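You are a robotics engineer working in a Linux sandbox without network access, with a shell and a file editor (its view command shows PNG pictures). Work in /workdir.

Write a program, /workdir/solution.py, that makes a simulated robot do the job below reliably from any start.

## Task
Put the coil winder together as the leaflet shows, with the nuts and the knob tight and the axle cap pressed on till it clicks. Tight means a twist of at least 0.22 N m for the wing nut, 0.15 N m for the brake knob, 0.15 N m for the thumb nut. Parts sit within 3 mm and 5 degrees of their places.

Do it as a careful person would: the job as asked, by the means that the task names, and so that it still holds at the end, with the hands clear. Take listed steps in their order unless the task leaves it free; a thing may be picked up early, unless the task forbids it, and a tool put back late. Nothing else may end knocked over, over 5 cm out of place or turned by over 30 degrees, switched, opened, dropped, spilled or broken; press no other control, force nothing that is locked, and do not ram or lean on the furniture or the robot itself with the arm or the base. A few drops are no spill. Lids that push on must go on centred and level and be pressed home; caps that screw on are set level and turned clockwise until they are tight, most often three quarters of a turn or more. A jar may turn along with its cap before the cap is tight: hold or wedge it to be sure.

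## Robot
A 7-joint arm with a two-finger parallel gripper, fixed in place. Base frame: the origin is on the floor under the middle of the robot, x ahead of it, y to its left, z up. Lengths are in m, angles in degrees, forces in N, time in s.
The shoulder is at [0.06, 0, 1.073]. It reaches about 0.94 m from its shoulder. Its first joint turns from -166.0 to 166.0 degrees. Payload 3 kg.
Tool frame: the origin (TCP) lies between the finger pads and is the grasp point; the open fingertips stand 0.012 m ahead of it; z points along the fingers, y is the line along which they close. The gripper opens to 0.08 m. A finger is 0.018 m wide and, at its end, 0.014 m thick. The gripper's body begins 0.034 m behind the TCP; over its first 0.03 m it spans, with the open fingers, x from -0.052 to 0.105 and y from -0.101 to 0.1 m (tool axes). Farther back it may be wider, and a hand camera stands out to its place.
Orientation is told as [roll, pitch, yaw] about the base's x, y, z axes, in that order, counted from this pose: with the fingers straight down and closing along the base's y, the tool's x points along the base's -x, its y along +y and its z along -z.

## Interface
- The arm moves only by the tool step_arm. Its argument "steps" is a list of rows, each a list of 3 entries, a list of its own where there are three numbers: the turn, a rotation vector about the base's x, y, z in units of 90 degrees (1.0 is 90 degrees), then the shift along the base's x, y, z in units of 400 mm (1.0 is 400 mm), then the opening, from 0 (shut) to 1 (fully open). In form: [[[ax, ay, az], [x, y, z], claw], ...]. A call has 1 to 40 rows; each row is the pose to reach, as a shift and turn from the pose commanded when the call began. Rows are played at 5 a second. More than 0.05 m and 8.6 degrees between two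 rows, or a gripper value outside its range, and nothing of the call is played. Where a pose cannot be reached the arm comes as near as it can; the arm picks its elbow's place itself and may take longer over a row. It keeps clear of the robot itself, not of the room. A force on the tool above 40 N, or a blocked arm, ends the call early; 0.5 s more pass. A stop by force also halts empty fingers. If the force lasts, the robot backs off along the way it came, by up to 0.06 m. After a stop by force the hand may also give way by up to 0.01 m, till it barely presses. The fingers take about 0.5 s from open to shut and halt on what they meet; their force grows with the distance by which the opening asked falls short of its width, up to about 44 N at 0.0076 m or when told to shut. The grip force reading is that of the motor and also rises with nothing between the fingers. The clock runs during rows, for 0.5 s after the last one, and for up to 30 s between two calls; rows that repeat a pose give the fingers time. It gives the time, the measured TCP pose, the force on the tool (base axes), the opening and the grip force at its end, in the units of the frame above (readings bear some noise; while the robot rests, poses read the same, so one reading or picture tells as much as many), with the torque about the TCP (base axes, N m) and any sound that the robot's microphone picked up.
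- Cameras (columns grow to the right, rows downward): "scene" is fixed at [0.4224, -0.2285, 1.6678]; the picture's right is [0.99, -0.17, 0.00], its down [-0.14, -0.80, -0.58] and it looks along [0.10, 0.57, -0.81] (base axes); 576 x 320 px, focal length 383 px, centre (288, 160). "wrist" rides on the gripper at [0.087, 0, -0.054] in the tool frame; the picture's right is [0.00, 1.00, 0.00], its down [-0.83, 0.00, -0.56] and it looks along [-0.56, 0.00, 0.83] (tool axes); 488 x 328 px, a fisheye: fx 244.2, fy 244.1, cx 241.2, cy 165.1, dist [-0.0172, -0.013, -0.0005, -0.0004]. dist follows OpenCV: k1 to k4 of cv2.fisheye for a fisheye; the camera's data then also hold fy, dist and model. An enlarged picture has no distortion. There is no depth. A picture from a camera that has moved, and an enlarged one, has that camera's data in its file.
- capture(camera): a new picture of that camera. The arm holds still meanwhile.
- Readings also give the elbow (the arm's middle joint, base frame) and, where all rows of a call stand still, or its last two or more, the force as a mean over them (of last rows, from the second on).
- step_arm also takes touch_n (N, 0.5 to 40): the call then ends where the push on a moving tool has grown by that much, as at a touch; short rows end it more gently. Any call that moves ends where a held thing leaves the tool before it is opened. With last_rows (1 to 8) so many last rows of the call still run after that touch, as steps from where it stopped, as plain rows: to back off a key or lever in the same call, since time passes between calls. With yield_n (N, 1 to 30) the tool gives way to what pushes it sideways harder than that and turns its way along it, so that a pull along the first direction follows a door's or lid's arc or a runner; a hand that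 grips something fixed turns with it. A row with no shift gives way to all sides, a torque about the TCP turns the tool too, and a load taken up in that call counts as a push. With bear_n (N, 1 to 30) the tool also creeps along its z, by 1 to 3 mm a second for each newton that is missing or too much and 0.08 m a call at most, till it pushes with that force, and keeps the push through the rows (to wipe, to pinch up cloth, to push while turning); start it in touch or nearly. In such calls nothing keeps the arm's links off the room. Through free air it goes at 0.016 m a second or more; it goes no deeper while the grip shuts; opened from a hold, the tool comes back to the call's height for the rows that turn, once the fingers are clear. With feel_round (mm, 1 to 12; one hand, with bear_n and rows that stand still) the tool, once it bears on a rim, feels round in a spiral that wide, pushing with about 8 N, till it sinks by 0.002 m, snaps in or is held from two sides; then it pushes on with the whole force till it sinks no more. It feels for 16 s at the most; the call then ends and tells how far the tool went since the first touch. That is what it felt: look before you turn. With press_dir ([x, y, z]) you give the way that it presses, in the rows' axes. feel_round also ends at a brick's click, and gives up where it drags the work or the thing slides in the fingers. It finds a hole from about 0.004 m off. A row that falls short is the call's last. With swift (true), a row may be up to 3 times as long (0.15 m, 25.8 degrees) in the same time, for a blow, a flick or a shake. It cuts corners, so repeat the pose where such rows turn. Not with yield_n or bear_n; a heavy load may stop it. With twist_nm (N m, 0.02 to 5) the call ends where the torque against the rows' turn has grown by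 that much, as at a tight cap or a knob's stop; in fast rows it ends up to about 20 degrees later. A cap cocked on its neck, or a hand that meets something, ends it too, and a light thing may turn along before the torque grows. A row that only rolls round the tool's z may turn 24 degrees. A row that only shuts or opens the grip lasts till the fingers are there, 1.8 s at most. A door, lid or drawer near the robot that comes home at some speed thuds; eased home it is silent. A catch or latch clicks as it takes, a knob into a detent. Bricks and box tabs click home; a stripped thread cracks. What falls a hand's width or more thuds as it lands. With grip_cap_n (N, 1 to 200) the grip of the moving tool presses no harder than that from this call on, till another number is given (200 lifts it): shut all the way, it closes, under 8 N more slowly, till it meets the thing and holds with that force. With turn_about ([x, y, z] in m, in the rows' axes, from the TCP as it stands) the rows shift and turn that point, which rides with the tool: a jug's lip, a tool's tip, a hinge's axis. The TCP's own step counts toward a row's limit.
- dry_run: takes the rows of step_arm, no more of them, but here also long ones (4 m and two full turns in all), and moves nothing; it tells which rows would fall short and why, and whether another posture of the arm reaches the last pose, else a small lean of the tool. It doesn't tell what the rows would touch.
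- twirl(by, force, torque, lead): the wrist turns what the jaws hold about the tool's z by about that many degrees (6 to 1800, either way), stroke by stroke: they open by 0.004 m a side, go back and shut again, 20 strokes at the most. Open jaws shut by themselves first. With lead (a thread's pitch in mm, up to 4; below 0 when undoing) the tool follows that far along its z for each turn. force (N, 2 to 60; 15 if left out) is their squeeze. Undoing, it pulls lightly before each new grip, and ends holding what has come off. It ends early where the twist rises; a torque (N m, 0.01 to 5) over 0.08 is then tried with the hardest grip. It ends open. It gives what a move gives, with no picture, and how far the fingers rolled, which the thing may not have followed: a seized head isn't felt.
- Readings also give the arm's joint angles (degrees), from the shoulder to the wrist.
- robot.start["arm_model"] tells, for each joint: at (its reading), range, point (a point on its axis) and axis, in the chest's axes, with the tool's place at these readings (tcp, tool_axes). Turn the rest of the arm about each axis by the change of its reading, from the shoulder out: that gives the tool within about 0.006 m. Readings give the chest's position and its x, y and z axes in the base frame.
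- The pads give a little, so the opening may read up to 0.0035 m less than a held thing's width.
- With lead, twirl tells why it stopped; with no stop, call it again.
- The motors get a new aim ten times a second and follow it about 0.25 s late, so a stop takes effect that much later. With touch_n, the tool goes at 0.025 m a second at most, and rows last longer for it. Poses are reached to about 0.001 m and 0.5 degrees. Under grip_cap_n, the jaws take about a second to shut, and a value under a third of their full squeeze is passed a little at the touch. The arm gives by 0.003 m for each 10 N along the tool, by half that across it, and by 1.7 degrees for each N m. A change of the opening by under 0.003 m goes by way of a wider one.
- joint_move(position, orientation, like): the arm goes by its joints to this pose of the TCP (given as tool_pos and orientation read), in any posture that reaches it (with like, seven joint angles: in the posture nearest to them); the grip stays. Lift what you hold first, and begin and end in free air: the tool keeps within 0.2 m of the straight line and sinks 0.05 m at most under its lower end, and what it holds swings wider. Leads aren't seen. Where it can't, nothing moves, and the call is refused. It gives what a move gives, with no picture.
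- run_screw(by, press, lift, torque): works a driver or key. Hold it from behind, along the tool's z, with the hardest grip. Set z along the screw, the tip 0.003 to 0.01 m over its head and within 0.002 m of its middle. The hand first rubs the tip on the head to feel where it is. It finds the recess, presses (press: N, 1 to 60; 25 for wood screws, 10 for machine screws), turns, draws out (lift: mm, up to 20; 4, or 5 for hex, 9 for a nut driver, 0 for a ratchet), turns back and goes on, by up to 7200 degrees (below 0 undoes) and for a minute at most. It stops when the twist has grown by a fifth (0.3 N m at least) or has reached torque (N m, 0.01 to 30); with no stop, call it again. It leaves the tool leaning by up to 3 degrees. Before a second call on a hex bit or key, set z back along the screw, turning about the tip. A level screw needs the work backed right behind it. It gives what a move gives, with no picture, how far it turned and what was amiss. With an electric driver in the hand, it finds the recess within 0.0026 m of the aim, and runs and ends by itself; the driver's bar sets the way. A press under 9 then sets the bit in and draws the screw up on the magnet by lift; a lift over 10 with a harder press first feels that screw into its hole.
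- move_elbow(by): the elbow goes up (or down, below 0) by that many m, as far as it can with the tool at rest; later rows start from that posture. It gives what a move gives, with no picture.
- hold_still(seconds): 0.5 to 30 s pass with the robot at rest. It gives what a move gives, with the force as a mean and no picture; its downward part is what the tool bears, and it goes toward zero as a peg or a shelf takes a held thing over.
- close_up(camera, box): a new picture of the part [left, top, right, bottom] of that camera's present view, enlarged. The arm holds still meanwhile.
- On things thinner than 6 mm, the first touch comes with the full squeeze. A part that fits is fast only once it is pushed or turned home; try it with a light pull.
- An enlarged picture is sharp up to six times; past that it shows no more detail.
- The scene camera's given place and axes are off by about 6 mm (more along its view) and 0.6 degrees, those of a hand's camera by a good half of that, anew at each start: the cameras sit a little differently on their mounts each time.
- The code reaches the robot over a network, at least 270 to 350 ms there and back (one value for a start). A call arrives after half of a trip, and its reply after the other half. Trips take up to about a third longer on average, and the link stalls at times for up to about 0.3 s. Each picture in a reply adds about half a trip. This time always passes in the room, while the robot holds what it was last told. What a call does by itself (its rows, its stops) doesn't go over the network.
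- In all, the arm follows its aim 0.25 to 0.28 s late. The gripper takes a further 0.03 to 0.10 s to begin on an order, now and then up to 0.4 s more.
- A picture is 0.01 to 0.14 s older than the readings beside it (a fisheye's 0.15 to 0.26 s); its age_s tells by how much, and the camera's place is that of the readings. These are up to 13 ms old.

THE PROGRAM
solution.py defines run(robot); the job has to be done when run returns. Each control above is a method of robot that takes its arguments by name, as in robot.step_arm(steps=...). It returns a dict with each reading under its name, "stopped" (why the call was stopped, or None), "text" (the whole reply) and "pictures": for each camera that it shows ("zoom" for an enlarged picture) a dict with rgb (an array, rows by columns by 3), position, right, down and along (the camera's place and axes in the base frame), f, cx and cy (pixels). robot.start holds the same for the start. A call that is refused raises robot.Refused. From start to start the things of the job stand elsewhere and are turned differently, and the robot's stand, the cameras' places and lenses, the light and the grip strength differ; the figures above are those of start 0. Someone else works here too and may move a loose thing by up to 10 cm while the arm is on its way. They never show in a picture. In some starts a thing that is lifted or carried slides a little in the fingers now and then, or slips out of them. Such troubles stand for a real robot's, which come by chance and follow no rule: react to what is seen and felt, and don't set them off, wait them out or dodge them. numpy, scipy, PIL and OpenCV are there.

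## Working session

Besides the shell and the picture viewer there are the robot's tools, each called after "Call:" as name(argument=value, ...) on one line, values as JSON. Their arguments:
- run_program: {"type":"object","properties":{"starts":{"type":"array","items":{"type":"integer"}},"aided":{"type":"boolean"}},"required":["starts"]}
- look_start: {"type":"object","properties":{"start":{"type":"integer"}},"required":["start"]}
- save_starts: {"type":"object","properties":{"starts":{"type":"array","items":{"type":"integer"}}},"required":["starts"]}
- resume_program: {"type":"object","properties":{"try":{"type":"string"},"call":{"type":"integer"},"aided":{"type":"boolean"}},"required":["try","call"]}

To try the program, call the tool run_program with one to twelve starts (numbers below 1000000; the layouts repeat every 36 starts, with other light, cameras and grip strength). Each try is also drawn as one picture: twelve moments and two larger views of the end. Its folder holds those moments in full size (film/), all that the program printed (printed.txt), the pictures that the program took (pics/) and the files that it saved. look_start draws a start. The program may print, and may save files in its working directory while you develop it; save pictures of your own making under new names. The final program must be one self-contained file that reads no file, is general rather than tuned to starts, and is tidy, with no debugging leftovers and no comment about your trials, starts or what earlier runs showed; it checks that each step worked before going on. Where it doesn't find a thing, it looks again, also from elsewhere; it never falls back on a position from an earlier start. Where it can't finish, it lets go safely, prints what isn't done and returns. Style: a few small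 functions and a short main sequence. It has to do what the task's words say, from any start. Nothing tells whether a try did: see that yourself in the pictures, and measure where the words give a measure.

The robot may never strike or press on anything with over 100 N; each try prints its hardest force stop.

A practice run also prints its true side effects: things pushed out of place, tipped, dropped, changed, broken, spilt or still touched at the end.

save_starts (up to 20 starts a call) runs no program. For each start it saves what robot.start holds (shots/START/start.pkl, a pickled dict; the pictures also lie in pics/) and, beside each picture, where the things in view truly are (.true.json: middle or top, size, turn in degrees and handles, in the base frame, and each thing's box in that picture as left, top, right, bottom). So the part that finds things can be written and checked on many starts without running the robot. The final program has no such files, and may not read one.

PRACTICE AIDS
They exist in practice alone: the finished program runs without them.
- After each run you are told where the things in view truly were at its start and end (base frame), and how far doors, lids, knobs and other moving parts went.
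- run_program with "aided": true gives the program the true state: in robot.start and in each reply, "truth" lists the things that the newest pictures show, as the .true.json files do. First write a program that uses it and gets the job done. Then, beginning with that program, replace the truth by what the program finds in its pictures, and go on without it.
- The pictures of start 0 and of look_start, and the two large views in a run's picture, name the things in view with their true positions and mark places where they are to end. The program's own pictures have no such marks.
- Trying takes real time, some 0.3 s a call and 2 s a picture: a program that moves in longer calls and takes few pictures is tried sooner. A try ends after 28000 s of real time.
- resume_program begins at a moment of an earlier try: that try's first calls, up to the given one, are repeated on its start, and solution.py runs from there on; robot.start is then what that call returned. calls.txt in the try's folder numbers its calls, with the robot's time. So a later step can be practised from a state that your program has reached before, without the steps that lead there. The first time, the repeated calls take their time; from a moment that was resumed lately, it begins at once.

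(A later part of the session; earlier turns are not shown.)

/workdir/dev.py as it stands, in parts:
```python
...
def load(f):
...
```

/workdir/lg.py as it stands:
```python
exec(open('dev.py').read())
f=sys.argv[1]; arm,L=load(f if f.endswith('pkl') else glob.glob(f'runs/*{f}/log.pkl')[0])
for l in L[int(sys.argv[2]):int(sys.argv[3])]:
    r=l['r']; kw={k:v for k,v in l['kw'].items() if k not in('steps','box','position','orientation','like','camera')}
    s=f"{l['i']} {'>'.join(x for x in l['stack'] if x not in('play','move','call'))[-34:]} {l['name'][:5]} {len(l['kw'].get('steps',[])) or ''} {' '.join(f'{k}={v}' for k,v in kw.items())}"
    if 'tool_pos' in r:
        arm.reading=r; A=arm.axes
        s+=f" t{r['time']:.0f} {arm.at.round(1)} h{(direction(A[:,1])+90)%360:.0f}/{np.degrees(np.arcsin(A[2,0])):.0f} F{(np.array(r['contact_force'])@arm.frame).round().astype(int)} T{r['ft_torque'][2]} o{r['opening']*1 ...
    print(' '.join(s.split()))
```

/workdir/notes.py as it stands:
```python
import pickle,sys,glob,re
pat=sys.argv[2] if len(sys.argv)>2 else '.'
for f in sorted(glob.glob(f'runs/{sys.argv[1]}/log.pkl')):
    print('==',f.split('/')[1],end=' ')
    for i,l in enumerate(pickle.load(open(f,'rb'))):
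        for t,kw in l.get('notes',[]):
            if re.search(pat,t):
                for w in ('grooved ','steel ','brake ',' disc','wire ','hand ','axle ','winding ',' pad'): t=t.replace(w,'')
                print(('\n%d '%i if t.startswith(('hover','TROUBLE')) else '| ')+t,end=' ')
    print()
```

View /workdir/v/a.png

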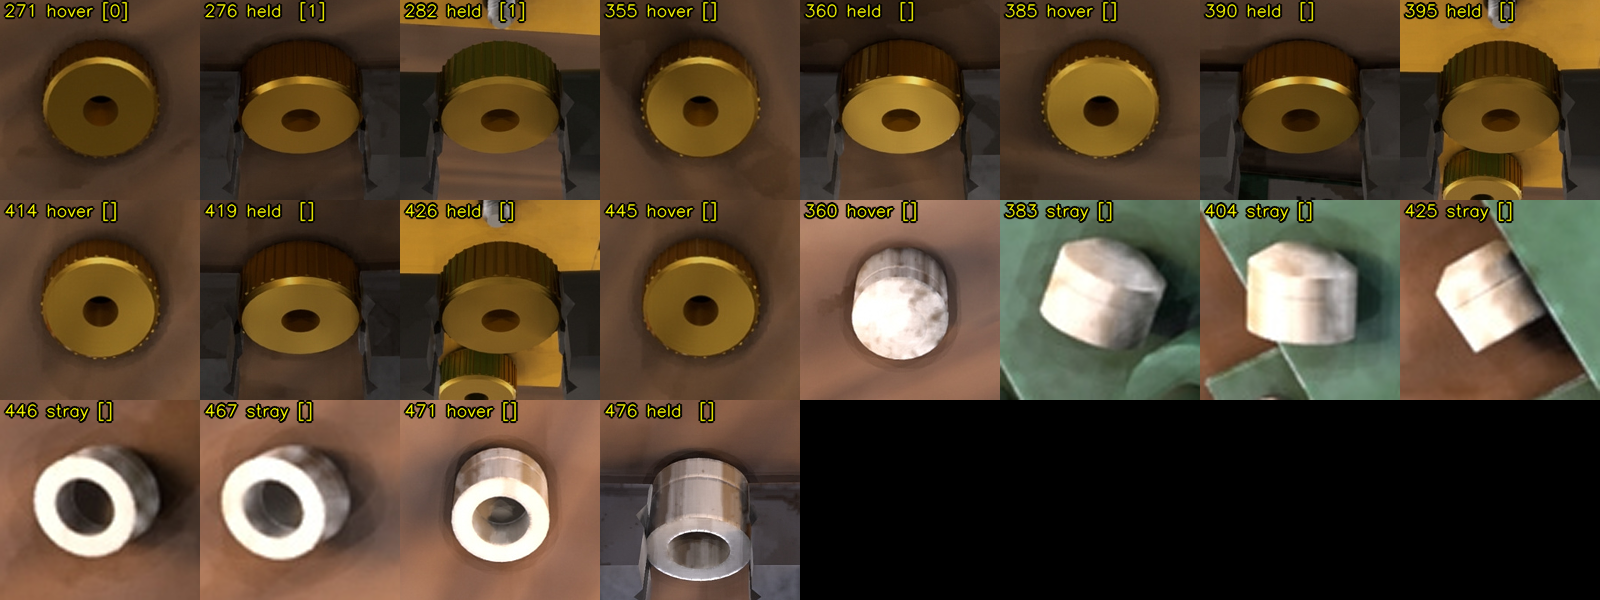

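```bash
cd /workdir; python3 notes.py 021_start10 'aim|depth|pull|hover thumb' | tail -8 | cut -c1-200; python3 lg.py 021_start10 283 288 | cut -c1-130; python3 lg.py 021_start10 396 401| cut -c1-130; python3 - <<'E'
import pickle,glob
for f in sorted(glob.glob('/workdir/runs/0[12][167]*/log.pkl')):
    if '011' in f: continue
    L=pickle.load(open(f,'rb')); S={}
    for i,l in enumerate(L):
        for x in l['r'].get('truth',[]):
            if x['tilt']>100: S.setdefault(x['name'],[]).append((i,x['tilt']))
    if S: print(f[14:-8],{k:(v[0],v[-1]) for k,v in S.items()},len(L))
L=pickle.load(open('/workdir/runs/021_start10/log.pkl','rb'))
print({(i,str(x)) for i,l in enumerate(L[350:400]) for x in l['r'].get('truth',[]) if x['name']=='thumb nut' and x['centre'][2]<.78})
E
```

```text
271 hover thumb nut 0.61 [ 0.1 -0.2 0. ] 240.0 0 | aim [0.3 0.1 2.8] 95.77 | depth 0.6 | pull 8.4 
355 hover thumb nut 0.54 [0. 0.7 0. ] 340.0 0 
385 hover thumb nut 0.53 [0.2 0.4 0. ] 281.6 0 | aim [0.2 0.2 3.5] 95.67 | depth 5.1 | pull 1.1 
414 hover thumb nut 0.55 [-1.2 0.6 0. ] 210.04 0 | aim [-0.7 -0.1 3.3] 95.67 | depth 4.5 | pull -0.1 
445 hover thumb nut 0.54 [-0.8 0.8 0. ] 209.98 0 | aim [-0.7 0.1 3.2] 95.67 | depth 1.3 | pull 0.1 
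477 hover thumb nut 0.56 [-1. -0.1 0. ] 210.23 0 | aim [-0.1 -0. 2.6] 95.67 | depth 4.6 | pull 0.8 
510 hover thumb nut 0.53 [-0.4 0.3 0. ] 209.87 0 | aim [-0.2 0.2 3.1] 95.67 | depth 1.6 | pull 1.0 
542 hover thumb nut 0.52 [-0.1 -0.6 0. ] 209.91 0 | aim [0. 0.7 3.4] 95.67 | depth 3.8 | pull 0.7 
283 carry_out>set_on>feel step_ 7 touch_n=5 t505 [ 0.4 -33.5 62. ] h96/0 F[ 0 0 -1] T0.01 o21.3 q14,145,-176
284 carry_out>set_on>feel step_ 9 touch_n=5 t507 [ 0. -33.8 58.6] h96/0 F[0 0 0] T-0.06 o21.3 q13,145,-175 stopped in row 8: the f
285 carry_out>screw_down step_ 15 twist_nm=0.12 t511 [ 0. -34. 57.9] h176/0 F[-1 -3 0] T0.02 o21.3 q-38,143,66
286 carry_out>screw_down>holds_fast step_ 7 t513 [ 0. -34. 58.] h176/0 F[-2 -1 -8] T-0.04 o21.3 q-38,143,65
287 carry_out>screw_down>holds_fast step_ 3 t515 [ 0. -34. 57.9] h176/0 F[-2 -3 0] T-0.02 o21.3 q-38,143,65
396 carry_out>set_on>feel step_ 7 touch_n=5 t708 [ 0.4 34.6 62.7] h96/0 F[0 1 0] T0.05 o21.5 q28,131,-165
397 carry_out>set_on>feel step_ 9 touch_n=5 t710 [ 0.6 34.4 54.1] h96/0 F[0 0 0] T0.05 o21.5 q27,131,-164
398 carry_out>screw_down step_ 15 twist_nm=0.12 t714 [-0.1 34.7 53.9] h176/0 F[0 1 0] T-0.01 o21.5 q-26,131,74
399 carry_out>screw_down>holds_fast step_ 7 t717 [-0.3 34.6 57.2] h176/0 F[ 1 0 -1] T0.01 o21.5 q-27,131,75
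400 carry_out>screw_down>holds_fast step_ 3 t718 [-0.1 34.3 54.3] h175/0 F[0 1 0] T0.0 o21.5 q-27,131,74
016_start2 {'grooved roller': ((139, 122), (763, 122))} 764
021_start11 {'cork disc': ((117, 180), (537, 180)), 'wire spool': ((189, 155), (537, 180))} 538
021_start13 {'wing nut': ((705, 129), (725, 129))} 1012
set()
```

```bash
cd /workdir && ls && wc -l src/*.py && cat mk.sh && cat src/a.py
```

```text
c1.py
c2.py
data
dev.py
dump.py
ed.py
geo.py
heard.py
lg.py
mk.sh
mont.py
notes.py
old
pics
res.py
runs
shots
show.py
solution.py
src
st.py
start0
t1.py
t10.py
t11.py
t12.py
t2.py
t3.py
t4.py
t5.py
t6.py
t7.py
t8.py
t9.py
v
xlib.py
xp.py
  263 src/a.py
  417 src/b.py
  223 src/c.py
  443 src/d.py
   43 src/rec.py
 1389 total
cat src/[a-e].py src/rec.py > solution.py; python3 -c "import ast;ast.parse(open('solution.py').read())"; date
"""Puts the coil winder together.

Lengths are in mm and angles in degrees. Once the winder's plate is found, places are given in
its frame: the origin lies on the table between the cover studs, x runs along the plate toward
the hand wheel, y points away from the robot and z up.
"""
from dataclasses import dataclass, replace
from functools import cached_property
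from itertools import product

import cv2
import numpy as np
from scipy.optimize import least_squares
from scipy.spatial.transform import Rotation

UP = np.array([0.0, 0.0, 1.0])
SHOULDER = np.array([60.0, 0.0, 1073.0])
TABLE_HEIGHT = 740.0
FINGERTIP = 12.4
FINGERS_DOWN = np.diag([-1.0, 1.0, -1.0])
ROLL_RANGE = 150
CAMERA_AT = np.array([87.0, 0.0, -54.0])
CAMERA_AXES = np.array([[0, 1, 0], [-0.8269, 0, -0.5623], [-0.5623, 0, 0.8269]]).T
PLATE_TOP = 16.0
PLATE_MIDDLE = np.array([-1.0, 4.0, 0.0])
PLATE_SIZE = (354.0, 120.0)


class Trouble(Exception):
    """A step has not worked."""


class Missing(Exception):
    """Something that the job needs cannot be found."""


def spin(axis, degrees):
    return Rotation.from_euler(axis, degrees, degrees=True).as_matrix()


def toward(degrees):
    """Level unit vectors that point in the given directions."""
    angle = np.radians(degrees)
    return np.stack([np.cos(angle), np.sin(angle), 0 * angle], -1)


def direction(vector):
    return np.degrees(np.arctan2(vector[1], vector[0]))


def spread(vector):
    return np.hypot(vector[..., 0], vector[..., 1])


def at_height(point, z):
    return np.array([point[0], point[1], z], float)


def grid(middle, half_x, half_y, step):
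    x, y = np.meshgrid(*(step * np.arange(-(half // step), half // step + 1) for half in (half_x, half_y)))
    return middle + np.dstack([x, y, 0 * x])


@dataclass(eq=False)
class Pose:
    """A pose of the tool: the camera's side of the hand faces heading, tilt raises that side and bank rocks it."""
    at: np.ndarray
    heading: float
    tilt: float = 0.0
    bank: float = 0.0

    @cached_property
    def axes(self):
        return spin("ZYX", (self.heading, -self.tilt, 180 + self.bank))

    def raised(self, by):
        return replace(self, at=self.at + by * UP)

    def level(self, z):
        return replace(self, at=at_height(self.at, z))


class View:
    """A picture with the place and the axes of its camera."""

    def __init__(self, picture, at, axes):
        self.picture, self.rgb = picture, picture["rgb"]
        self.focal, self.centre = picture["f"], np.array([picture["cx"], picture["cy"]]) - 0.5
        self.fisheye = picture["dist"] if picture.get("model") == "fisheye" else None
        self.at, self.axes = at, axes
        self.fields, self.unexplained = {}, None

    def project(self, points):
        ray = (points - self.at) @ self.axes
        if self.fisheye is None:
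            scale = 1 / np.maximum(ray[..., 2], 1e-3)
        else:
            angle = np.minimum(np.arctan2(spread(ray), ray[..., 2]), 1.5)
            scale = angle * np.polyval([*self.fisheye[::-1], 1], angle ** 2) / (spread(ray) + 1e-9)
        return ray[..., :2] * scale[..., None] * self.focal + self.centre

    def sample(self, image, points):
        """The image's values at a two-dimensional array of points; zero outside the picture."""
        return cv2.remap(image, self.project(points).astype(np.float32), None, cv2.INTER_LINEAR)

    def edges(self, blur):
        """Edges as vectors of twice their angle, each near unit length at its crest."""
        if blur not in self.fields:
            image = cv2.GaussianBlur(np.log(self.rgb.astype(np.float32) + 25), (0, 0), blur)
            gx, gy = (cv2.Scharr(image, -1, *order) * blur / 32 for order in ((1, 0), (0, 1)))
            near = cv2.getStructuringElement(cv2.MORPH_ELLIPSE, (2 * int(2 * blur + 0.5) + 1,) * 2)
            strength = cv2.dilate((gx * gx + gy * gy).sum(2), near) + 0.05 ** 2
            self.fields[blur] = np.dstack([(gy * gy - gx * gx).sum(2), -2 * (gx * gy).sum(2)]) / strength[..., None]
        return self.fields[blur]


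class Arm:
    """The robot, addressed in the work frame."""

    def __init__(self, robot):
        self.robot = robot
        self.lens = robot.capture(camera="wrist")["pictures"]["wrist"]
        self.origin, self.frame = TABLE_HEIGHT * UP, np.eye(3)
        self.mount_at, self.mount_axes = CAMERA_AT, CAMERA_AXES
        self.reading = robot.hold_still(seconds=0.5)
        self.aim_at, self.aim_axes, self.aim_opening = self.at, self.axes, 80.0
        self.adrift = True
        self.held = None

    @property
    def at(self):
        return self.to_work(1000 * np.array(self.reading["tool_pos"]))

    @property
    def axes(self):
        return self.frame.T @ spin("xyz", self.reading["orientation"]) @ FINGERS_DOWN

    @property
    def aim(self):
        heading, dip, bank = Rotation.from_matrix(self.aim_axes * [1, -1, -1]).as_euler("ZYX", degrees=True)
        return Pose(self.aim_at, heading, -dip, bank)

    @property
    def opening(self):
        return 1000 * self.reading["opening"]

    @property
    def shoulder(self):
        return self.to_work(SHOULDER)

    def to_work(self, point):
        return (point - self.origin) @ self.frame

    def move_frame(self, origin, yaw):
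        """Takes the given place and turn as the new work frame."""
        turn = spin("z", yaw)
        self.aim_at, self.aim_axes = (self.aim_at - origin) @ turn, turn.T @ self.aim_axes
        self.origin, self.frame = self.origin + self.frame @ origin, self.frame @ turn

    def bearing(self, point):
        return direction(point - self.shoulder)

    def roll(self, pose):
        """How far the wrist is rolled from the middle of its range."""
        return (pose.heading - self.bearing(pose.at) - 45) % 360 - 180

    def reaches(self, pose, leeway=0):
        along = pose.axes[:, 2]
        wrist = pose.at - 207 * along - self.shoulder
        stretch = np.hypot(np.linalg.norm(wrist - along * (wrist @ along)) - 88, wrist @ along)
        return 205 - leeway < stretch < 712 + leeway and abs(self.roll(pose)) <= ROLL_RANGE + leeway

    def drawn_in(self, pose):
        """The pose brought to the strip in front of the plate's middle, where the hand can turn freely."""
        at = np.clip(pose.at, [-np.inf, -100, 0], [np.inf, -10, np.inf])
        return replace(pose, at=at - max(spread(at - self.shoulder) - 620, 0) * toward(self.bearing(at)))

    def path(self, start, end, pace=40.0):
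        """Poses along a straight line, with the wrist rolling within its range."""
        swing = (self.bearing(end.at) - self.bearing(start.at) + 180) % 360 - 180
        angles = np.array([start.heading, start.tilt, start.bank])
        turn = np.array([self.roll(end) - self.roll(start) + swing, end.tilt - start.tilt, end.bank - start.bank])
        count = int(max(np.linalg.norm(end.at - start.at) / pace, np.linalg.norm(turn) / 7.5)) + 1
        return [Pose(start.at + share * (end.at - start.at), *(angles + share * turn)) for share in np.arange(1, count + 1) / count]

    def play(self, poses, **options):
        """Goes through the poses, one a row; tells whether it came to their end."""
        for first in range(0, len(poses), 40):
            batch, start = poses[first:first + 40], self.aim_at
            steps = [[list(self.frame @ Rotation.from_matrix(pose.axes @ self.aim_axes.T).as_rotvec() / (np.pi / 2)),
                      list(self.frame @ (pose.at - start) / 400), min(1.0, self.aim_opening / 80)] for pose in batch]
            self.reading = self.robot.step_arm(steps=steps, **options)
            self.aim_at, self.aim_axes = batch[-1].at, batch[-1].axes
            reason = self.reading["stopped"] or ""
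            if "row's line" in reason:
                line = self.aim_at - start
                self.aim_at, self.adrift = start + line * ((self.at - start) @ line) / max(line @ line, 1e-9), True
                return False
            if reason or "out of reach" in self.reading["text"] or "bear_n" in options:
                self.aim_at, self.aim_axes, self.adrift = self.at, self.axes, True
                if "left the tool" in reason:
                    raise Trouble("it slipped out of the fingers")
                return False
        return True

    def move(self, pose, pace=40.0):
        if not self.play(self.path(self.aim, pose, pace)):
            raise Trouble(f"the arm did not get through: {self.reading['stopped'] or 'out of reach'}")

    def feel(self, pose, pace, force=5):
        """Moves till the pose is reached or something is touched; gives the way that is left."""
        self.play(self.path(self.aim, pose, pace) + [pose], touch_n=force)
        return np.linalg.norm(self.aim_at - pose.at)

    def fingers(self, opening, force=200):
        self.aim_opening = opening
        self.play([self.aim] * 2, grip_cap_n=force)

    def anchor(self):
        """Sets the robot's own aim anew after a stop, and swings a strayed elbow back upright."""
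        aim = self.aim
        position = (self.origin + self.frame @ aim.at) / 1000
        turn = Rotation.from_matrix(self.frame @ aim.axes @ FINGERS_DOWN).as_euler("xyz", degrees=True)
        swing = self.reading["joint angles"][2]
        for back in [swing / 4] * 3 if abs(swing) > 60 else [0] * self.adrift:
            like = self.reading["joint angles"] + back * np.array([1.0, 0, -1, 0, 0, 0, 0])
            try:
                self.reading = self.robot.joint_move(position=list(position), orientation=list(turn), like=list(like))
            except self.robot.Refused:
                return
            self.aim_axes, self.adrift = aim.axes, False

    def settle(self):
        self.reading = self.robot.hold_still(seconds=0.5)

    def view(self, picture):
        return View(picture, self.at + self.axes @ self.mount_at, self.axes @ self.mount_axes)

    def look(self, point=None, width=None):
        """A picture from the resting hand: the whole view, or about width across around the point."""
        self.settle()
        if point is None:
            return self.view(self.robot.capture(camera="wrist")["pictures"]["wrist"])
        whole = self.view(self.lens)
        size = np.array(whole.rgb.shape[1::-1])
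        half = np.clip(whole.focal * np.arctan(width / 2 / np.linalg.norm(point - whole.at)), 36, 150)
        middle = np.clip(whole.project(point), half, size - half)
        box = [int(round(edge)) for edge in (*(middle - half), *(middle + half))]
        return self.view(self.robot.close_up(camera="wrist", box=box)["pictures"]["zoom"])

    def scene(self):
        picture = self.robot.capture(camera="scene")["pictures"]["scene"]
        axes = np.array([picture["right"], picture["down"], picture["along"]]).T
        return View(picture, self.to_work(1000 * np.array(picture["position"])), self.frame.T @ axes)

    def outlook(self, point, aside=0):
        """The pose from which the camera looks outward and down at the point, shifted aside if asked."""
        outward, distance, height = self.bearing(point), spread(point - self.shoulder), 380
        stand = np.clip(distance - (60 if aside else 150), 300, 640)
        tilt = np.clip(22 - np.degrees(np.arctan2(distance - stand, height)), -20, 30)
        eye = self.shoulder + stand * toward(outward + np.degrees(aside / stand))
        pose = Pose(at_height(eye, height), outward + 180, tilt)
        return replace(pose, at=pose.at - pose.axes @ CAMERA_AT)
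```

```bash
cd /workdir && cat src/b.py | head -420
```

```text
@dataclass(frozen=True)
class Drum:
    """An upright cylinder; without a bottom, just a circle on a part's top or underside."""
    radius: float
    top: float
    bottom: float = None
    x: float = 0.0
    y: float = 0.0

    @property
    def tip(self):
        return np.array([self.x, self.y, self.top], float)

    def slant(self, eye):
        return spread(eye - self.tip) / np.linalg.norm(eye - self.tip)

    def arc(self, eye, turns):
        turns = turns + direction(eye - self.tip)
        return np.c_[self.tip + self.radius * toward(turns), toward(turns + 90)]

    def outline(self, eye):
        """Rows of a point and a tangent along the edges that are seen from eye."""
        turns = np.linspace(-180, 180, 4 * int(np.sqrt(self.radius) * 2.5), endpoint=False)
        rim = self.arc(eye, turns)
        if self.bottom is None:
            return rim if (eye[2] > self.top) == (self.top > 0) else rim[:0]
        near, drop = np.abs(turns) < 90, np.r_[UP * (self.top - self.bottom), 0, 0, 0]
        count = int(2.5 * np.sqrt(drop[2]) * self.slant(eye))
        sides = [np.r_[row[:3], UP] - drop * (i + 0.5) / count for row in self.arc(eye, np.array([-90, 90])) for i in range(count)]
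        return np.vstack([rim[near | (eye[2] > self.top)], (rim - drop)[near | (eye[2] < self.bottom)], *sides])


class Groove(Drum):
    """A line around a drum's waist, which counts the more, the more it is seen from the side."""

    def outline(self, eye):
        return self.arc(eye, np.linspace(-65, 65, int(20 * self.slant(eye) ** 2)))


@dataclass(frozen=True)
class Line:
    """Straight edges through the given corners."""
    corners: tuple

    def outline(self, eye):
        corners, rows = np.array(self.corners, float), []
        for start, edge in zip(corners, np.diff(corners, axis=0)):
            length = np.linalg.norm(edge)
            count = int(1.5 * np.sqrt(length))
            rows += [np.r_[start + edge * (i + 0.5) / count, edge / length] for i in range(count)]
        return np.array(rows)


def outline(view, shapes, at, axes):
    rows = np.vstack([shape.outline((view.at - at) @ axes) for shape in shapes])
    return at + rows[:, :3] @ axes.T, rows[:, 3:] @ axes.T


def match(view, shapes, at, axes, shifts, blur):
    """How well the shapes' edges agree with the picture at each shift, from -1 to 1."""
    points, tangents = outline(view, shapes, at, axes)
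    along = (view.project(points + 0.1 * tangents) - view.project(points)) @ [1, 1j]
    doubled = np.exp(2j * np.angle(along))
    seen = view.sample(view.edges(blur), points + shifts[:, None])
    return (seen[..., 0] @ doubled.real + seen[..., 1] @ doubled.imag) / len(points)


def locate(view, shapes, at, span, turns=(np.eye(3),)):
    """Score, place and axes of the shapes' best match within span of at, at the same height."""
    pixel = np.linalg.norm(at - view.at) / view.focal
    step = max(pixel, span / 14)
    while True:
        blur = float(np.clip(round(0.7 * step / pixel), 1, 6))
        shifts = grid(0, span, span, step).reshape(-1, 3)
        scores = np.array([match(view, shapes, at, axes, shifts, blur) for axes in turns])
        turn, shift = np.unravel_index(scores.argmax(), scores.shape)
        at = at + shifts[shift]
        if step < 0.5 * pixel:
            return scores.max(), at, turns[turn]
        span, step = 1.4 * step, step / 3


ROLLER_PINS = [Drum(3, 29.5, 16, x, y) for x, y in ((-30, -10.25), (-15, 10.25), (0, -10.25), (15, 10.25), (30, -10.25))]
COVER_STUDS = [Drum(3, 44, 16, 0, y) for y in (-34, 34)]
BRAKE_STUD = Drum(3, 58.4, 16, -74, 0)
SPOOL_STUD = Drum(4, 81.2, 16, -137, 12)
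BUSHING = Drum(11, 36.3, 16, 98, 4)
AXLE = Drum(5, 60, 16, 133, 24)
PIN_TIPS = [Drum(3, 28.5, None, pin.x, pin.y) for pin in ROLLER_PINS]
STUD_SHOULDERS = [Drum(5.5, 28.5, None, stud.x, stud.y) for stud in COVER_STUDS]
LANDMARKS = [*PIN_TIPS, replace(BUSHING, radius=4.2, bottom=None), replace(AXLE, top=59.2, bottom=None)]


@dataclass(frozen=True, eq=False)
class Kind:
    """A sort of part. Its origin is the middle of its foot."""
    name: str
    colour: str
    body: Drum
    marks: tuple
    period: int = 0
    count: int = 1
    stands_at: float = 0.0

    @property
    def shapes(self):
        return self.marks if self is COVER else (self.body, *self.marks)

    @property
    def extent(self):
        return {COVER: 50, WING_NUT: 21, MANDREL: 28}.get(self, self.body.radius)

    @property
    def middle(self):
        return UP * (self.body.top + self.body.bottom) / 2


@dataclass(eq=False)
class Part:
    kind: Kind
    at: np.ndarray
    axes: np.ndarray
    score: float = 0.0
    evidence: float = 0.0

    @property
    def face(self):
        return self.at + self.axes @ self.kind.body.tip

    @property
    def middle(self):
        return self.at + self.axes @ self.kind.middle

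    @property
    def lean(self):
        return direction([self.axes[2, 2], spread(self.axes[:, 2])])

    @property
    def upright(self):
        return self.lean < 7

    def rim(self):
        return self.face + 0.8 * self.kind.body.radius * toward(np.arange(0.0, 360, 15)) @ self.axes.T


def ring(radius, z, y=0.0):
    return Drum(radius, z, None, 0, y)


def bore(radius, z, y=0.0):
    return ring(radius, z, y), ring(radius, 0, y)


COVER_EDGE = ((26, 43), (26, 20), (29.5, 20), (29.5, -20), (26, -20), (26, -43), (-26, -43))
COVER_MARKS = (*(Line([(s * x, s * y, 8) for x, y in COVER_EDGE]) for s in (-1, 1)), ring(3.5, 8, -34), ring(3.5, 8, 34))
WINGS = tuple(Line([(11.5 * s, y, 18), (17 * s, y, 20), (21 * s, y, 15)]) for s in (-1, 1) for y in (-2, 2))
ROLLER = Kind("grooved roller", "grey", Drum(11, 11.5, 0.4), (*bore(3.25, 12), Groove(9.8, 6)), count=5)
COVER = Kind("roller cover", "yellow", Drum(29.5, 8, 0), COVER_MARKS, 180)
THUMB_NUT = Kind("thumb nut", "yellow", Drum(11, 8.2, 0), (*bore(3.3, 9), ring(10.2, 9)), count=2)
FELT = Kind("felt pad", "red", Drum(14, 7.6, 0), bore(3.3, 8), count=2)
SPRING = Kind("steel spring", "grey", Drum(6, 19.3, 0.7), (*bore(4.5, 19.3), Drum(6, 19.3, 10)))
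KNOB = Kind("brake knob", "grey", Drum(13.8, 11.3, 0), bore(3.3, 12))
CORK = Kind("cork disc", "tan", Drum(23.9, 7.6, 0), bore(4.45, 8))
SPOOL = Kind("wire spool", "white", Drum(29, 50, 0), bore(4.45, 50))
WING_NUT = Kind("wing nut", "grey", Drum(9, 10.5, 0), (*bore(4.25, 11.1), *WINGS, *WINGS), 180)
WHEEL = Kind("hand wheel", "blue", Drum(29, 13.3, 0), (*bore(5.25, 16), ring(25.2, 15.5), Drum(4.9, 42.5, 16, 20)), 360)
CAP = Kind("axle cap", "white", Drum(9, 12.1, 0), (Groove(9, 7), ring(5.2, 0)))
MANDREL = Kind("winding mandrel", "yellow", Drum(10.6, 33.3, 18), (Drum(3.4, 123.4, 34),) * 2, stands_at=8)
KINDS = (ROLLER, COVER, THUMB_NUT, FELT, SPRING, KNOB, CORK, SPOOL, WING_NUT, WHEEL, CAP, MANDREL)


def colours(view):
    """Masks of the kit's colours, judged against the wood of the table."""
    red, green, blue = np.moveaxis(np.log(cv2.GaussianBlur(view.rgb.astype(np.float32), (0, 0), 0.8) + 10), 2, 0)
    tones = np.array([red - green, blue - green, green])
    wood = (tones[0] > 0.17) & (tones[0] < 0.5) & (tones[1] > -0.5) & (tones[1] < -0.05)
    if wood.any():
        tones -= np.median(tones[:, wood], 1)[:, None, None]
    warm, cool, light = tones
    grey = (cool - warm > 0.27) & (warm > -0.42) & (cool < 0.45)
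    masks = dict(grey=grey, white=grey & (light > 0.45), yellow=cool < -0.32, red=warm > 0.25, blue=cool > 0.45,
                 tan=(cool > -0.32) & (cool < -0.07) & (light > 0.15))
    masks["kit"] = np.any(list(masks.values()), 0)
    masks["wood"] = (np.hypot(warm, cool) < 0.16) & (np.abs(light) < 0.8) & ~masks["tan"]
    return {name: mask.astype(np.float32) for name, mask in masks.items()}


def spots(view, mask, kind, middle, span):
    """Places around middle where the mask has a patch as large as the kind's top."""
    step, radius = 2, kind.body.radius
    places = grid(at_height(middle, kind.stands_at), span + radius, span + radius, step)
    distance = spread(grid(0, radius + 10, radius + 10, step))
    inside, around = distance < radius, (distance > radius + 4) & (distance < radius + 10)
    kernel = (inside / inside.sum() - 0.8 * around / around.sum()).astype(np.float32)
    fit = cv2.filter2D(view.sample(mask, places + kind.body.tip), -1, kernel)
    fit = cv2.GaussianBlur(fit, (0, 0), radius / 4 / step)
    peaks = (fit > 0.16) & (fit == cv2.dilate(fit, inside.astype(np.uint8)))
    return places[peaks][np.argsort(-fit[peaks])]


def refit(view, part, span):
    """The part moved by up to span, and turned a little, to where it best matches the picture."""
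    kind = part.kind
    turns = [spin("z", yaw) @ part.axes for yaw in (np.arange(-5, 5.1, 0.5) if kind.period else [0])]
    score, at, axes = locate(view, kind.shapes, part.at, span, turns)
    return Part(kind, at, axes, score, (score - 0.2) * len(outline(view, kind.shapes, at, axes)[0]))


def fit_part(view, kind, at, span):
    """The best match of an upright part of that kind near the place."""
    yaws = np.arange(0, kind.period or 1, 10 if kind is WHEEL else 5)
    _, at, axes = locate(view, kind.shapes, at, span, [spin("z", yaw) for yaw in yaws])
    return refit(view, Part(kind, at, axes), 1)


def detect(view, middle, span, hidden):
    """The parts that the picture shows around middle."""
    masks, guesses, parts = colours(view), [], []
    for kind in KINDS:
        places = [at for at in spots(view, masks[kind.colour], kind, middle, span) if not hidden(view, at)]
        guesses += [fit_part(view, kind, at, {COVER: 20, MANDREL: 12}.get(kind, 7)) for at in places[:25]]
    for guess in sorted(guesses, key=lambda part: -part.evidence):
        pixel = np.linalg.norm(guess.face - view.at) / view.focal
        apart = [np.linalg.norm(view.project(guess.face) - view.project(part.face)) * pixel
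                 > 0.8 * (guess.kind.body.radius + part.kind.body.radius) for part in parts]
        if guess.score > 0.25 and all(apart):
            parts.append(guess)
    return parts


def blobs(mask, places):
    """The middles of the mask's patches that are large enough to be a part, largest first."""
    _, labels, stats, _ = cv2.connectedComponentsWithStats((cv2.blur(mask, (5, 5)) > 0.5).astype(np.uint8))
    return [places[labels == label].mean(0) for label in np.argsort(-stats[:, -1]) if label and 12 < stats[label, -1] < 2500]


def patchiness(view, kind, places):
    """How much the picture shows an unexplained patch of the kind's size at each of the places."""
    size = kind.body.radius * view.focal / view.at[2]
    inner, outer = (cv2.GaussianBlur(view.unexplained, (0, 0), share * size) for share in (0.5, 1.5))
    return view.sample(inner - 0.6 * outer, places)


def cover(view, part, shifts):
    """How well the part's silhouette covers an unexplained patch at each shift, from -1 to 1."""
    points, middle = outline(view, part.kind.shapes, part.at, part.axes)[0], part.middle
    hull = points[cv2.convexHull(view.project(points).astype(np.float32), returnPoints=False)[:, 0]] - middle
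    hull = np.vstack([hull, (hull + np.roll(hull, 1, 0)) / 2])
    beyond = hull * (1 + 2.5 / np.linalg.norm(hull, axis=1, keepdims=True))
    core, rim, outside = (view.sample(view.unexplained, middle + ring + shifts[:, None]).mean(1) for ring in (0.55 * hull, 0.87 * hull, beyond))
    return (core + rim) / 2 - outside


def attitudes(kind, leans):
    """Axes of the part as it may lean by these angles."""
    return [spin("ZYZ", (way, lean, yaw - way * (lean == 0))) for lean in leans
            for way in np.linspace(0, 360, 1 + int((120 if kind is MANDREL else 20.5) * toward(lean)[1]), endpoint=False)
            for yaw in range(0, kind.period or 1, 22 if lean else 10)]


def ranked_fits(views, kind, middles, turns, slack):
    """For each of the turns, the part at the one of the middles where all the pictures show it best."""
    fits, blur, middle = [], max(round(slack * views[0].focal / views[0].at[2]), 1), np.median(middles, 0)
    for axes in turns:
        part = Part(kind, middle - axes @ kind.middle, axes)
        scores = np.array([match(view, kind.shapes, part.at, axes, middles - middle, blur) + 0.4 * cover(view, part, middles - middle)
                           for view in views])
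        scores = (2 * scores.mean(0) + scores.min(0)) / 3
        fits.append(Part(kind, middles[scores.argmax()] - axes @ kind.middle, axes, scores.max()))
    return sorted(fits, key=lambda part: -part.score)


def polish(views, part, resting):
    """Improves the part's match by small shifts and turns; a resting one keeps its height and lean."""
    def lattice(*reaches):
        return np.array(list(product(*(range(-reach, reach + 1) for reach in reaches))))

    shifts, turns = (lattice(8, 8, 0), lattice(0, 0, 1)) if resting else (lattice(2, 2, 2), lattice(1, 1, 1))
    lever = {MANDREL: 1, COVER: 2.5}.get(part.kind, 4)
    for step in (1.5, 1.5, 1.5, 0.8, 0.8, 0.4, 0.4):
        axes = [spin("xyz", lever * step * turn) @ part.axes for turn in turns]
        part = ranked_fits(views, part.kind, part.middle + step * shifts, axes, 0.3 + 0.6 * step)[0]
    return part


def fit_resting(views, kind, places, lean=0):
    """The best match of a part that stands or lies on one of the places."""
    middles = places + (kind.body.radius * UP if lean % 180 else kind.middle)
    guesses = ranked_fits(views, kind, middles, attitudes(kind, [lean]), 1.7)[:4]
    return max((polish(views, guess, True) for guess in guesses), key=lambda part: part.score)


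def fit_leaning(views, kind, middles):
    """The best matches of a part that leans anyhow, with its middle near one of those given."""
    leans = range(10, {COVER: 50, WING_NUT: 180, WHEEL: 180, CAP: 180, MANDREL: 110}.get(kind, 90), 15)
    for guess in ranked_fits(views, kind, middles, attitudes(kind, leans), 1.7)[:8]:
        part = polish(views, guess, False)
        yield part if kind.period else replace(part, axes=spin("ZY", (direction(part.axes[:, 2]), part.lean)))


def best_rectangle(mask, places, size, yaws):
    """Fill, middle and yaw of the rectangle that best fits the mask, which is sampled at the places."""
    step, best = places[0, 1, 0] - places[0, 0, 0], (-np.inf, None, None)
    for yaw in yaws:
        beyond = (np.abs(grid(0, 260, 260, step) @ spin("z", yaw))[..., :2] - np.array(size) / 2).max(2)
        kernel = ((beyond < 0) * 1.5 - (beyond < 25) * 0.5) / (beyond < 0).sum()
        fill = cv2.filter2D(mask, -1, kernel.astype(np.float32), borderType=cv2.BORDER_REPLICATE)
        if fill.max() > best[0]:
            best = (fill.max(), at_height(places.reshape(-1, 3)[fill.argmax()], 0), yaw)
    return best


def find_plate(arm, view):
    """Lays the work frame on the green plate, if the picture shows it."""
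    places = grid(at_height(arm.shoulder, PLATE_TOP), 900, 900, 4)
    red, green, blue = np.moveaxis(view.sample(cv2.blur(view.rgb, (3, 3)), places).astype(np.float32), 2, 0)
    mask = ((green > 1.12 * red + 3) & (green > 0.95 * blue)).astype(np.float32)
    mask -= (np.minimum(red, blue) > 140) | (blue > 1.3 * green)
    fill, middle, yaw = best_rectangle(mask, places, PLATE_SIZE, range(0, 180, 2))
    if fill < 0.6:
        return False
    if toward(yaw + 90) @ (middle - arm.shoulder) < 0:
        yaw -= 180
    arm.move_frame(middle - spin("z", yaw) @ PLATE_MIDDLE, yaw)
    return True


def search_plate(arm):
    """Finds the plate roughly and brings the hand's camera over it."""
    found = find_plate(arm, arm.scene()) or find_plate(arm, arm.look())
    for bearing in (0, 45, 90, -45, -90):
        arm.move(arm.outlook(np.zeros(3) if found else arm.to_work(at_height(600 * toward(bearing), TABLE_HEIGHT))))
        above, found = found, find_plate(arm, arm.look())
        if above and found:
            return
    raise Missing("the winder's plate is not in sight")


def shown(view, marks):
    half = len(view.rgb) / 2
    return [mark for mark in marks if np.abs(view.project(mark.tip) - half).max() < half - 25]


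def sight_pins(view, span):
    """Pairs of a pin's tip and the pixel that shows it, found roughly by the pattern of their shine."""
    if len(shown(view, PIN_TIPS)) < len(PIN_TIPS):
        return []
    tips, red = np.array([pin.tip for pin in PIN_TIPS]), view.rgb[..., 0].astype(np.float32)
    blur = 2 * view.focal / np.linalg.norm(view.at - tips[2])
    shine = cv2.GaussianBlur(red, (0, 0), blur) - cv2.GaussianBlur(red, (0, 0), 2 * blur)
    places = np.vstack([tips @ spin("z", yaw) + grid(0, span, span, 1).reshape(-1, 1, 3) for yaw in range(-5, 6)])
    return list(zip(tips, view.project(places[view.sample(shine, places).min(1).argmax()])))


def sight_landmarks(view, span):
    """Pairs of a point of the plate and the pixel that shows it."""
    fits = [(mark, *locate(view, [mark], np.zeros(3), span)) for mark in shown(view, LANDMARKS)]
    return [(mark.tip, view.project(at + mark.tip)) for mark, score, at, _ in fits if score > 0.33]


def calibrate(arm):
    """Fits the camera's mount and the plate's place to pictures of its pins from several sides; tells whether it could."""
    shots = [(arm.look(28 * UP, 150).picture, arm.at, arm.axes)]
    for x, z, side in ((0, 150, 90), (-110, 150, 180), (110, 115, 180), (0, 115, 270), (110, 115, 350), (-110, 150, 350)):
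        at = np.array([x, -5.0, z])
        arm.move(Pose(at, arm.bearing(at) + side))
        for point in [28 * UP] + [(BUSHING.tip + AXLE.tip) / 2] * (x > 0):
            shots.append((arm.look(point, 125).picture, arm.at, arm.axes))

    def views(fit):
        turn, mount = spin("z", fit[8]), CAMERA_AXES @ spin("xyz", fit[3:6])
        return [View(picture, (at + axes @ (CAMERA_AT + fit[:3]) - [*fit[6:8], 0]) @ turn, turn.T @ axes @ mount)
                for picture, at, axes in shots]

    def errors(fit, sightings):
        return np.concatenate([(view.project(point) - pixel) * np.linalg.norm(point - view.at) / view.focal
                               for view, seen in zip(views(fit), sightings) for point, pixel in seen] + [0.1 * fit[3:6]])

    fit = np.zeros(9)
    for sight, span in ((sight_pins, 25), (sight_landmarks, 2.5), (sight_landmarks, 1.5)):
        sightings = [sight(view, span) for view in views(fit)]
        result = least_squares(errors, fit, loss="soft_l1", f_scale=0.3, args=(sightings,))
        fit = result.x
    note("cal", len(result.fun), *np.percentile(np.abs(result.fun), [50, 100]))  #DEV
    if (np.abs(result.fun) < 0.6).sum() < 62:
        return False
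    arm.mount_at, arm.mount_axes = CAMERA_AT + fit[:3], CAMERA_AXES @ spin("xyz", fit[3:6])
    arm.move_frame(np.array([*fit[6:8], 0]), fit[8])
    return True


@dataclass
class Leaflet:
    """The leaning card; at is the middle of the line on which it stands."""
    at: np.ndarray
    axes: np.ndarray
    HALF_WIDTH, HEIGHT, DEPTH, LEAN = 210.0, 270.0, 140.0, 0.44

    def distance(self, points):
        x, y, z = np.moveaxis((points - self.at) @ self.axes, -1, 0)
        return np.max([np.abs(x) - self.HALF_WIDTH, 0.9 * (self.LEAN * z - y), y - self.DEPTH, z - self.HEIGHT], 0)

    def hides(self, view, point):
        return self.distance(np.linspace(point, view.at, 80)).min() < 0


def find_leaflet(view):
    places = grid(np.array([0.0, 170, 0]), 450, 140, 3)
    paper = view.sample(1 - colours(view)["wood"], places)
    paper[(np.abs(places[..., 0]) < 210) & (places[..., 1] < 82)] = 0
    fill, middle, yaw = best_rectangle(paper, places, (2 * Leaflet.HALF_WIDTH + 10, 60), range(-20, 21))
    side, up = Leaflet.HALF_WIDTH, 130
    rim = Line([(-side, Leaflet.LEAN * up, up), (-side, 0, 1), (0, 0, 1), (side, 0, 1), (side, Leaflet.LEAN * up, up)])
    _, at, axes = locate(view, [rim], middle - 30 * toward(yaw + 90), 8, [spin("z", yaw + d / 2) for d in range(-3, 4)])
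    return Leaflet(at, axes)
```

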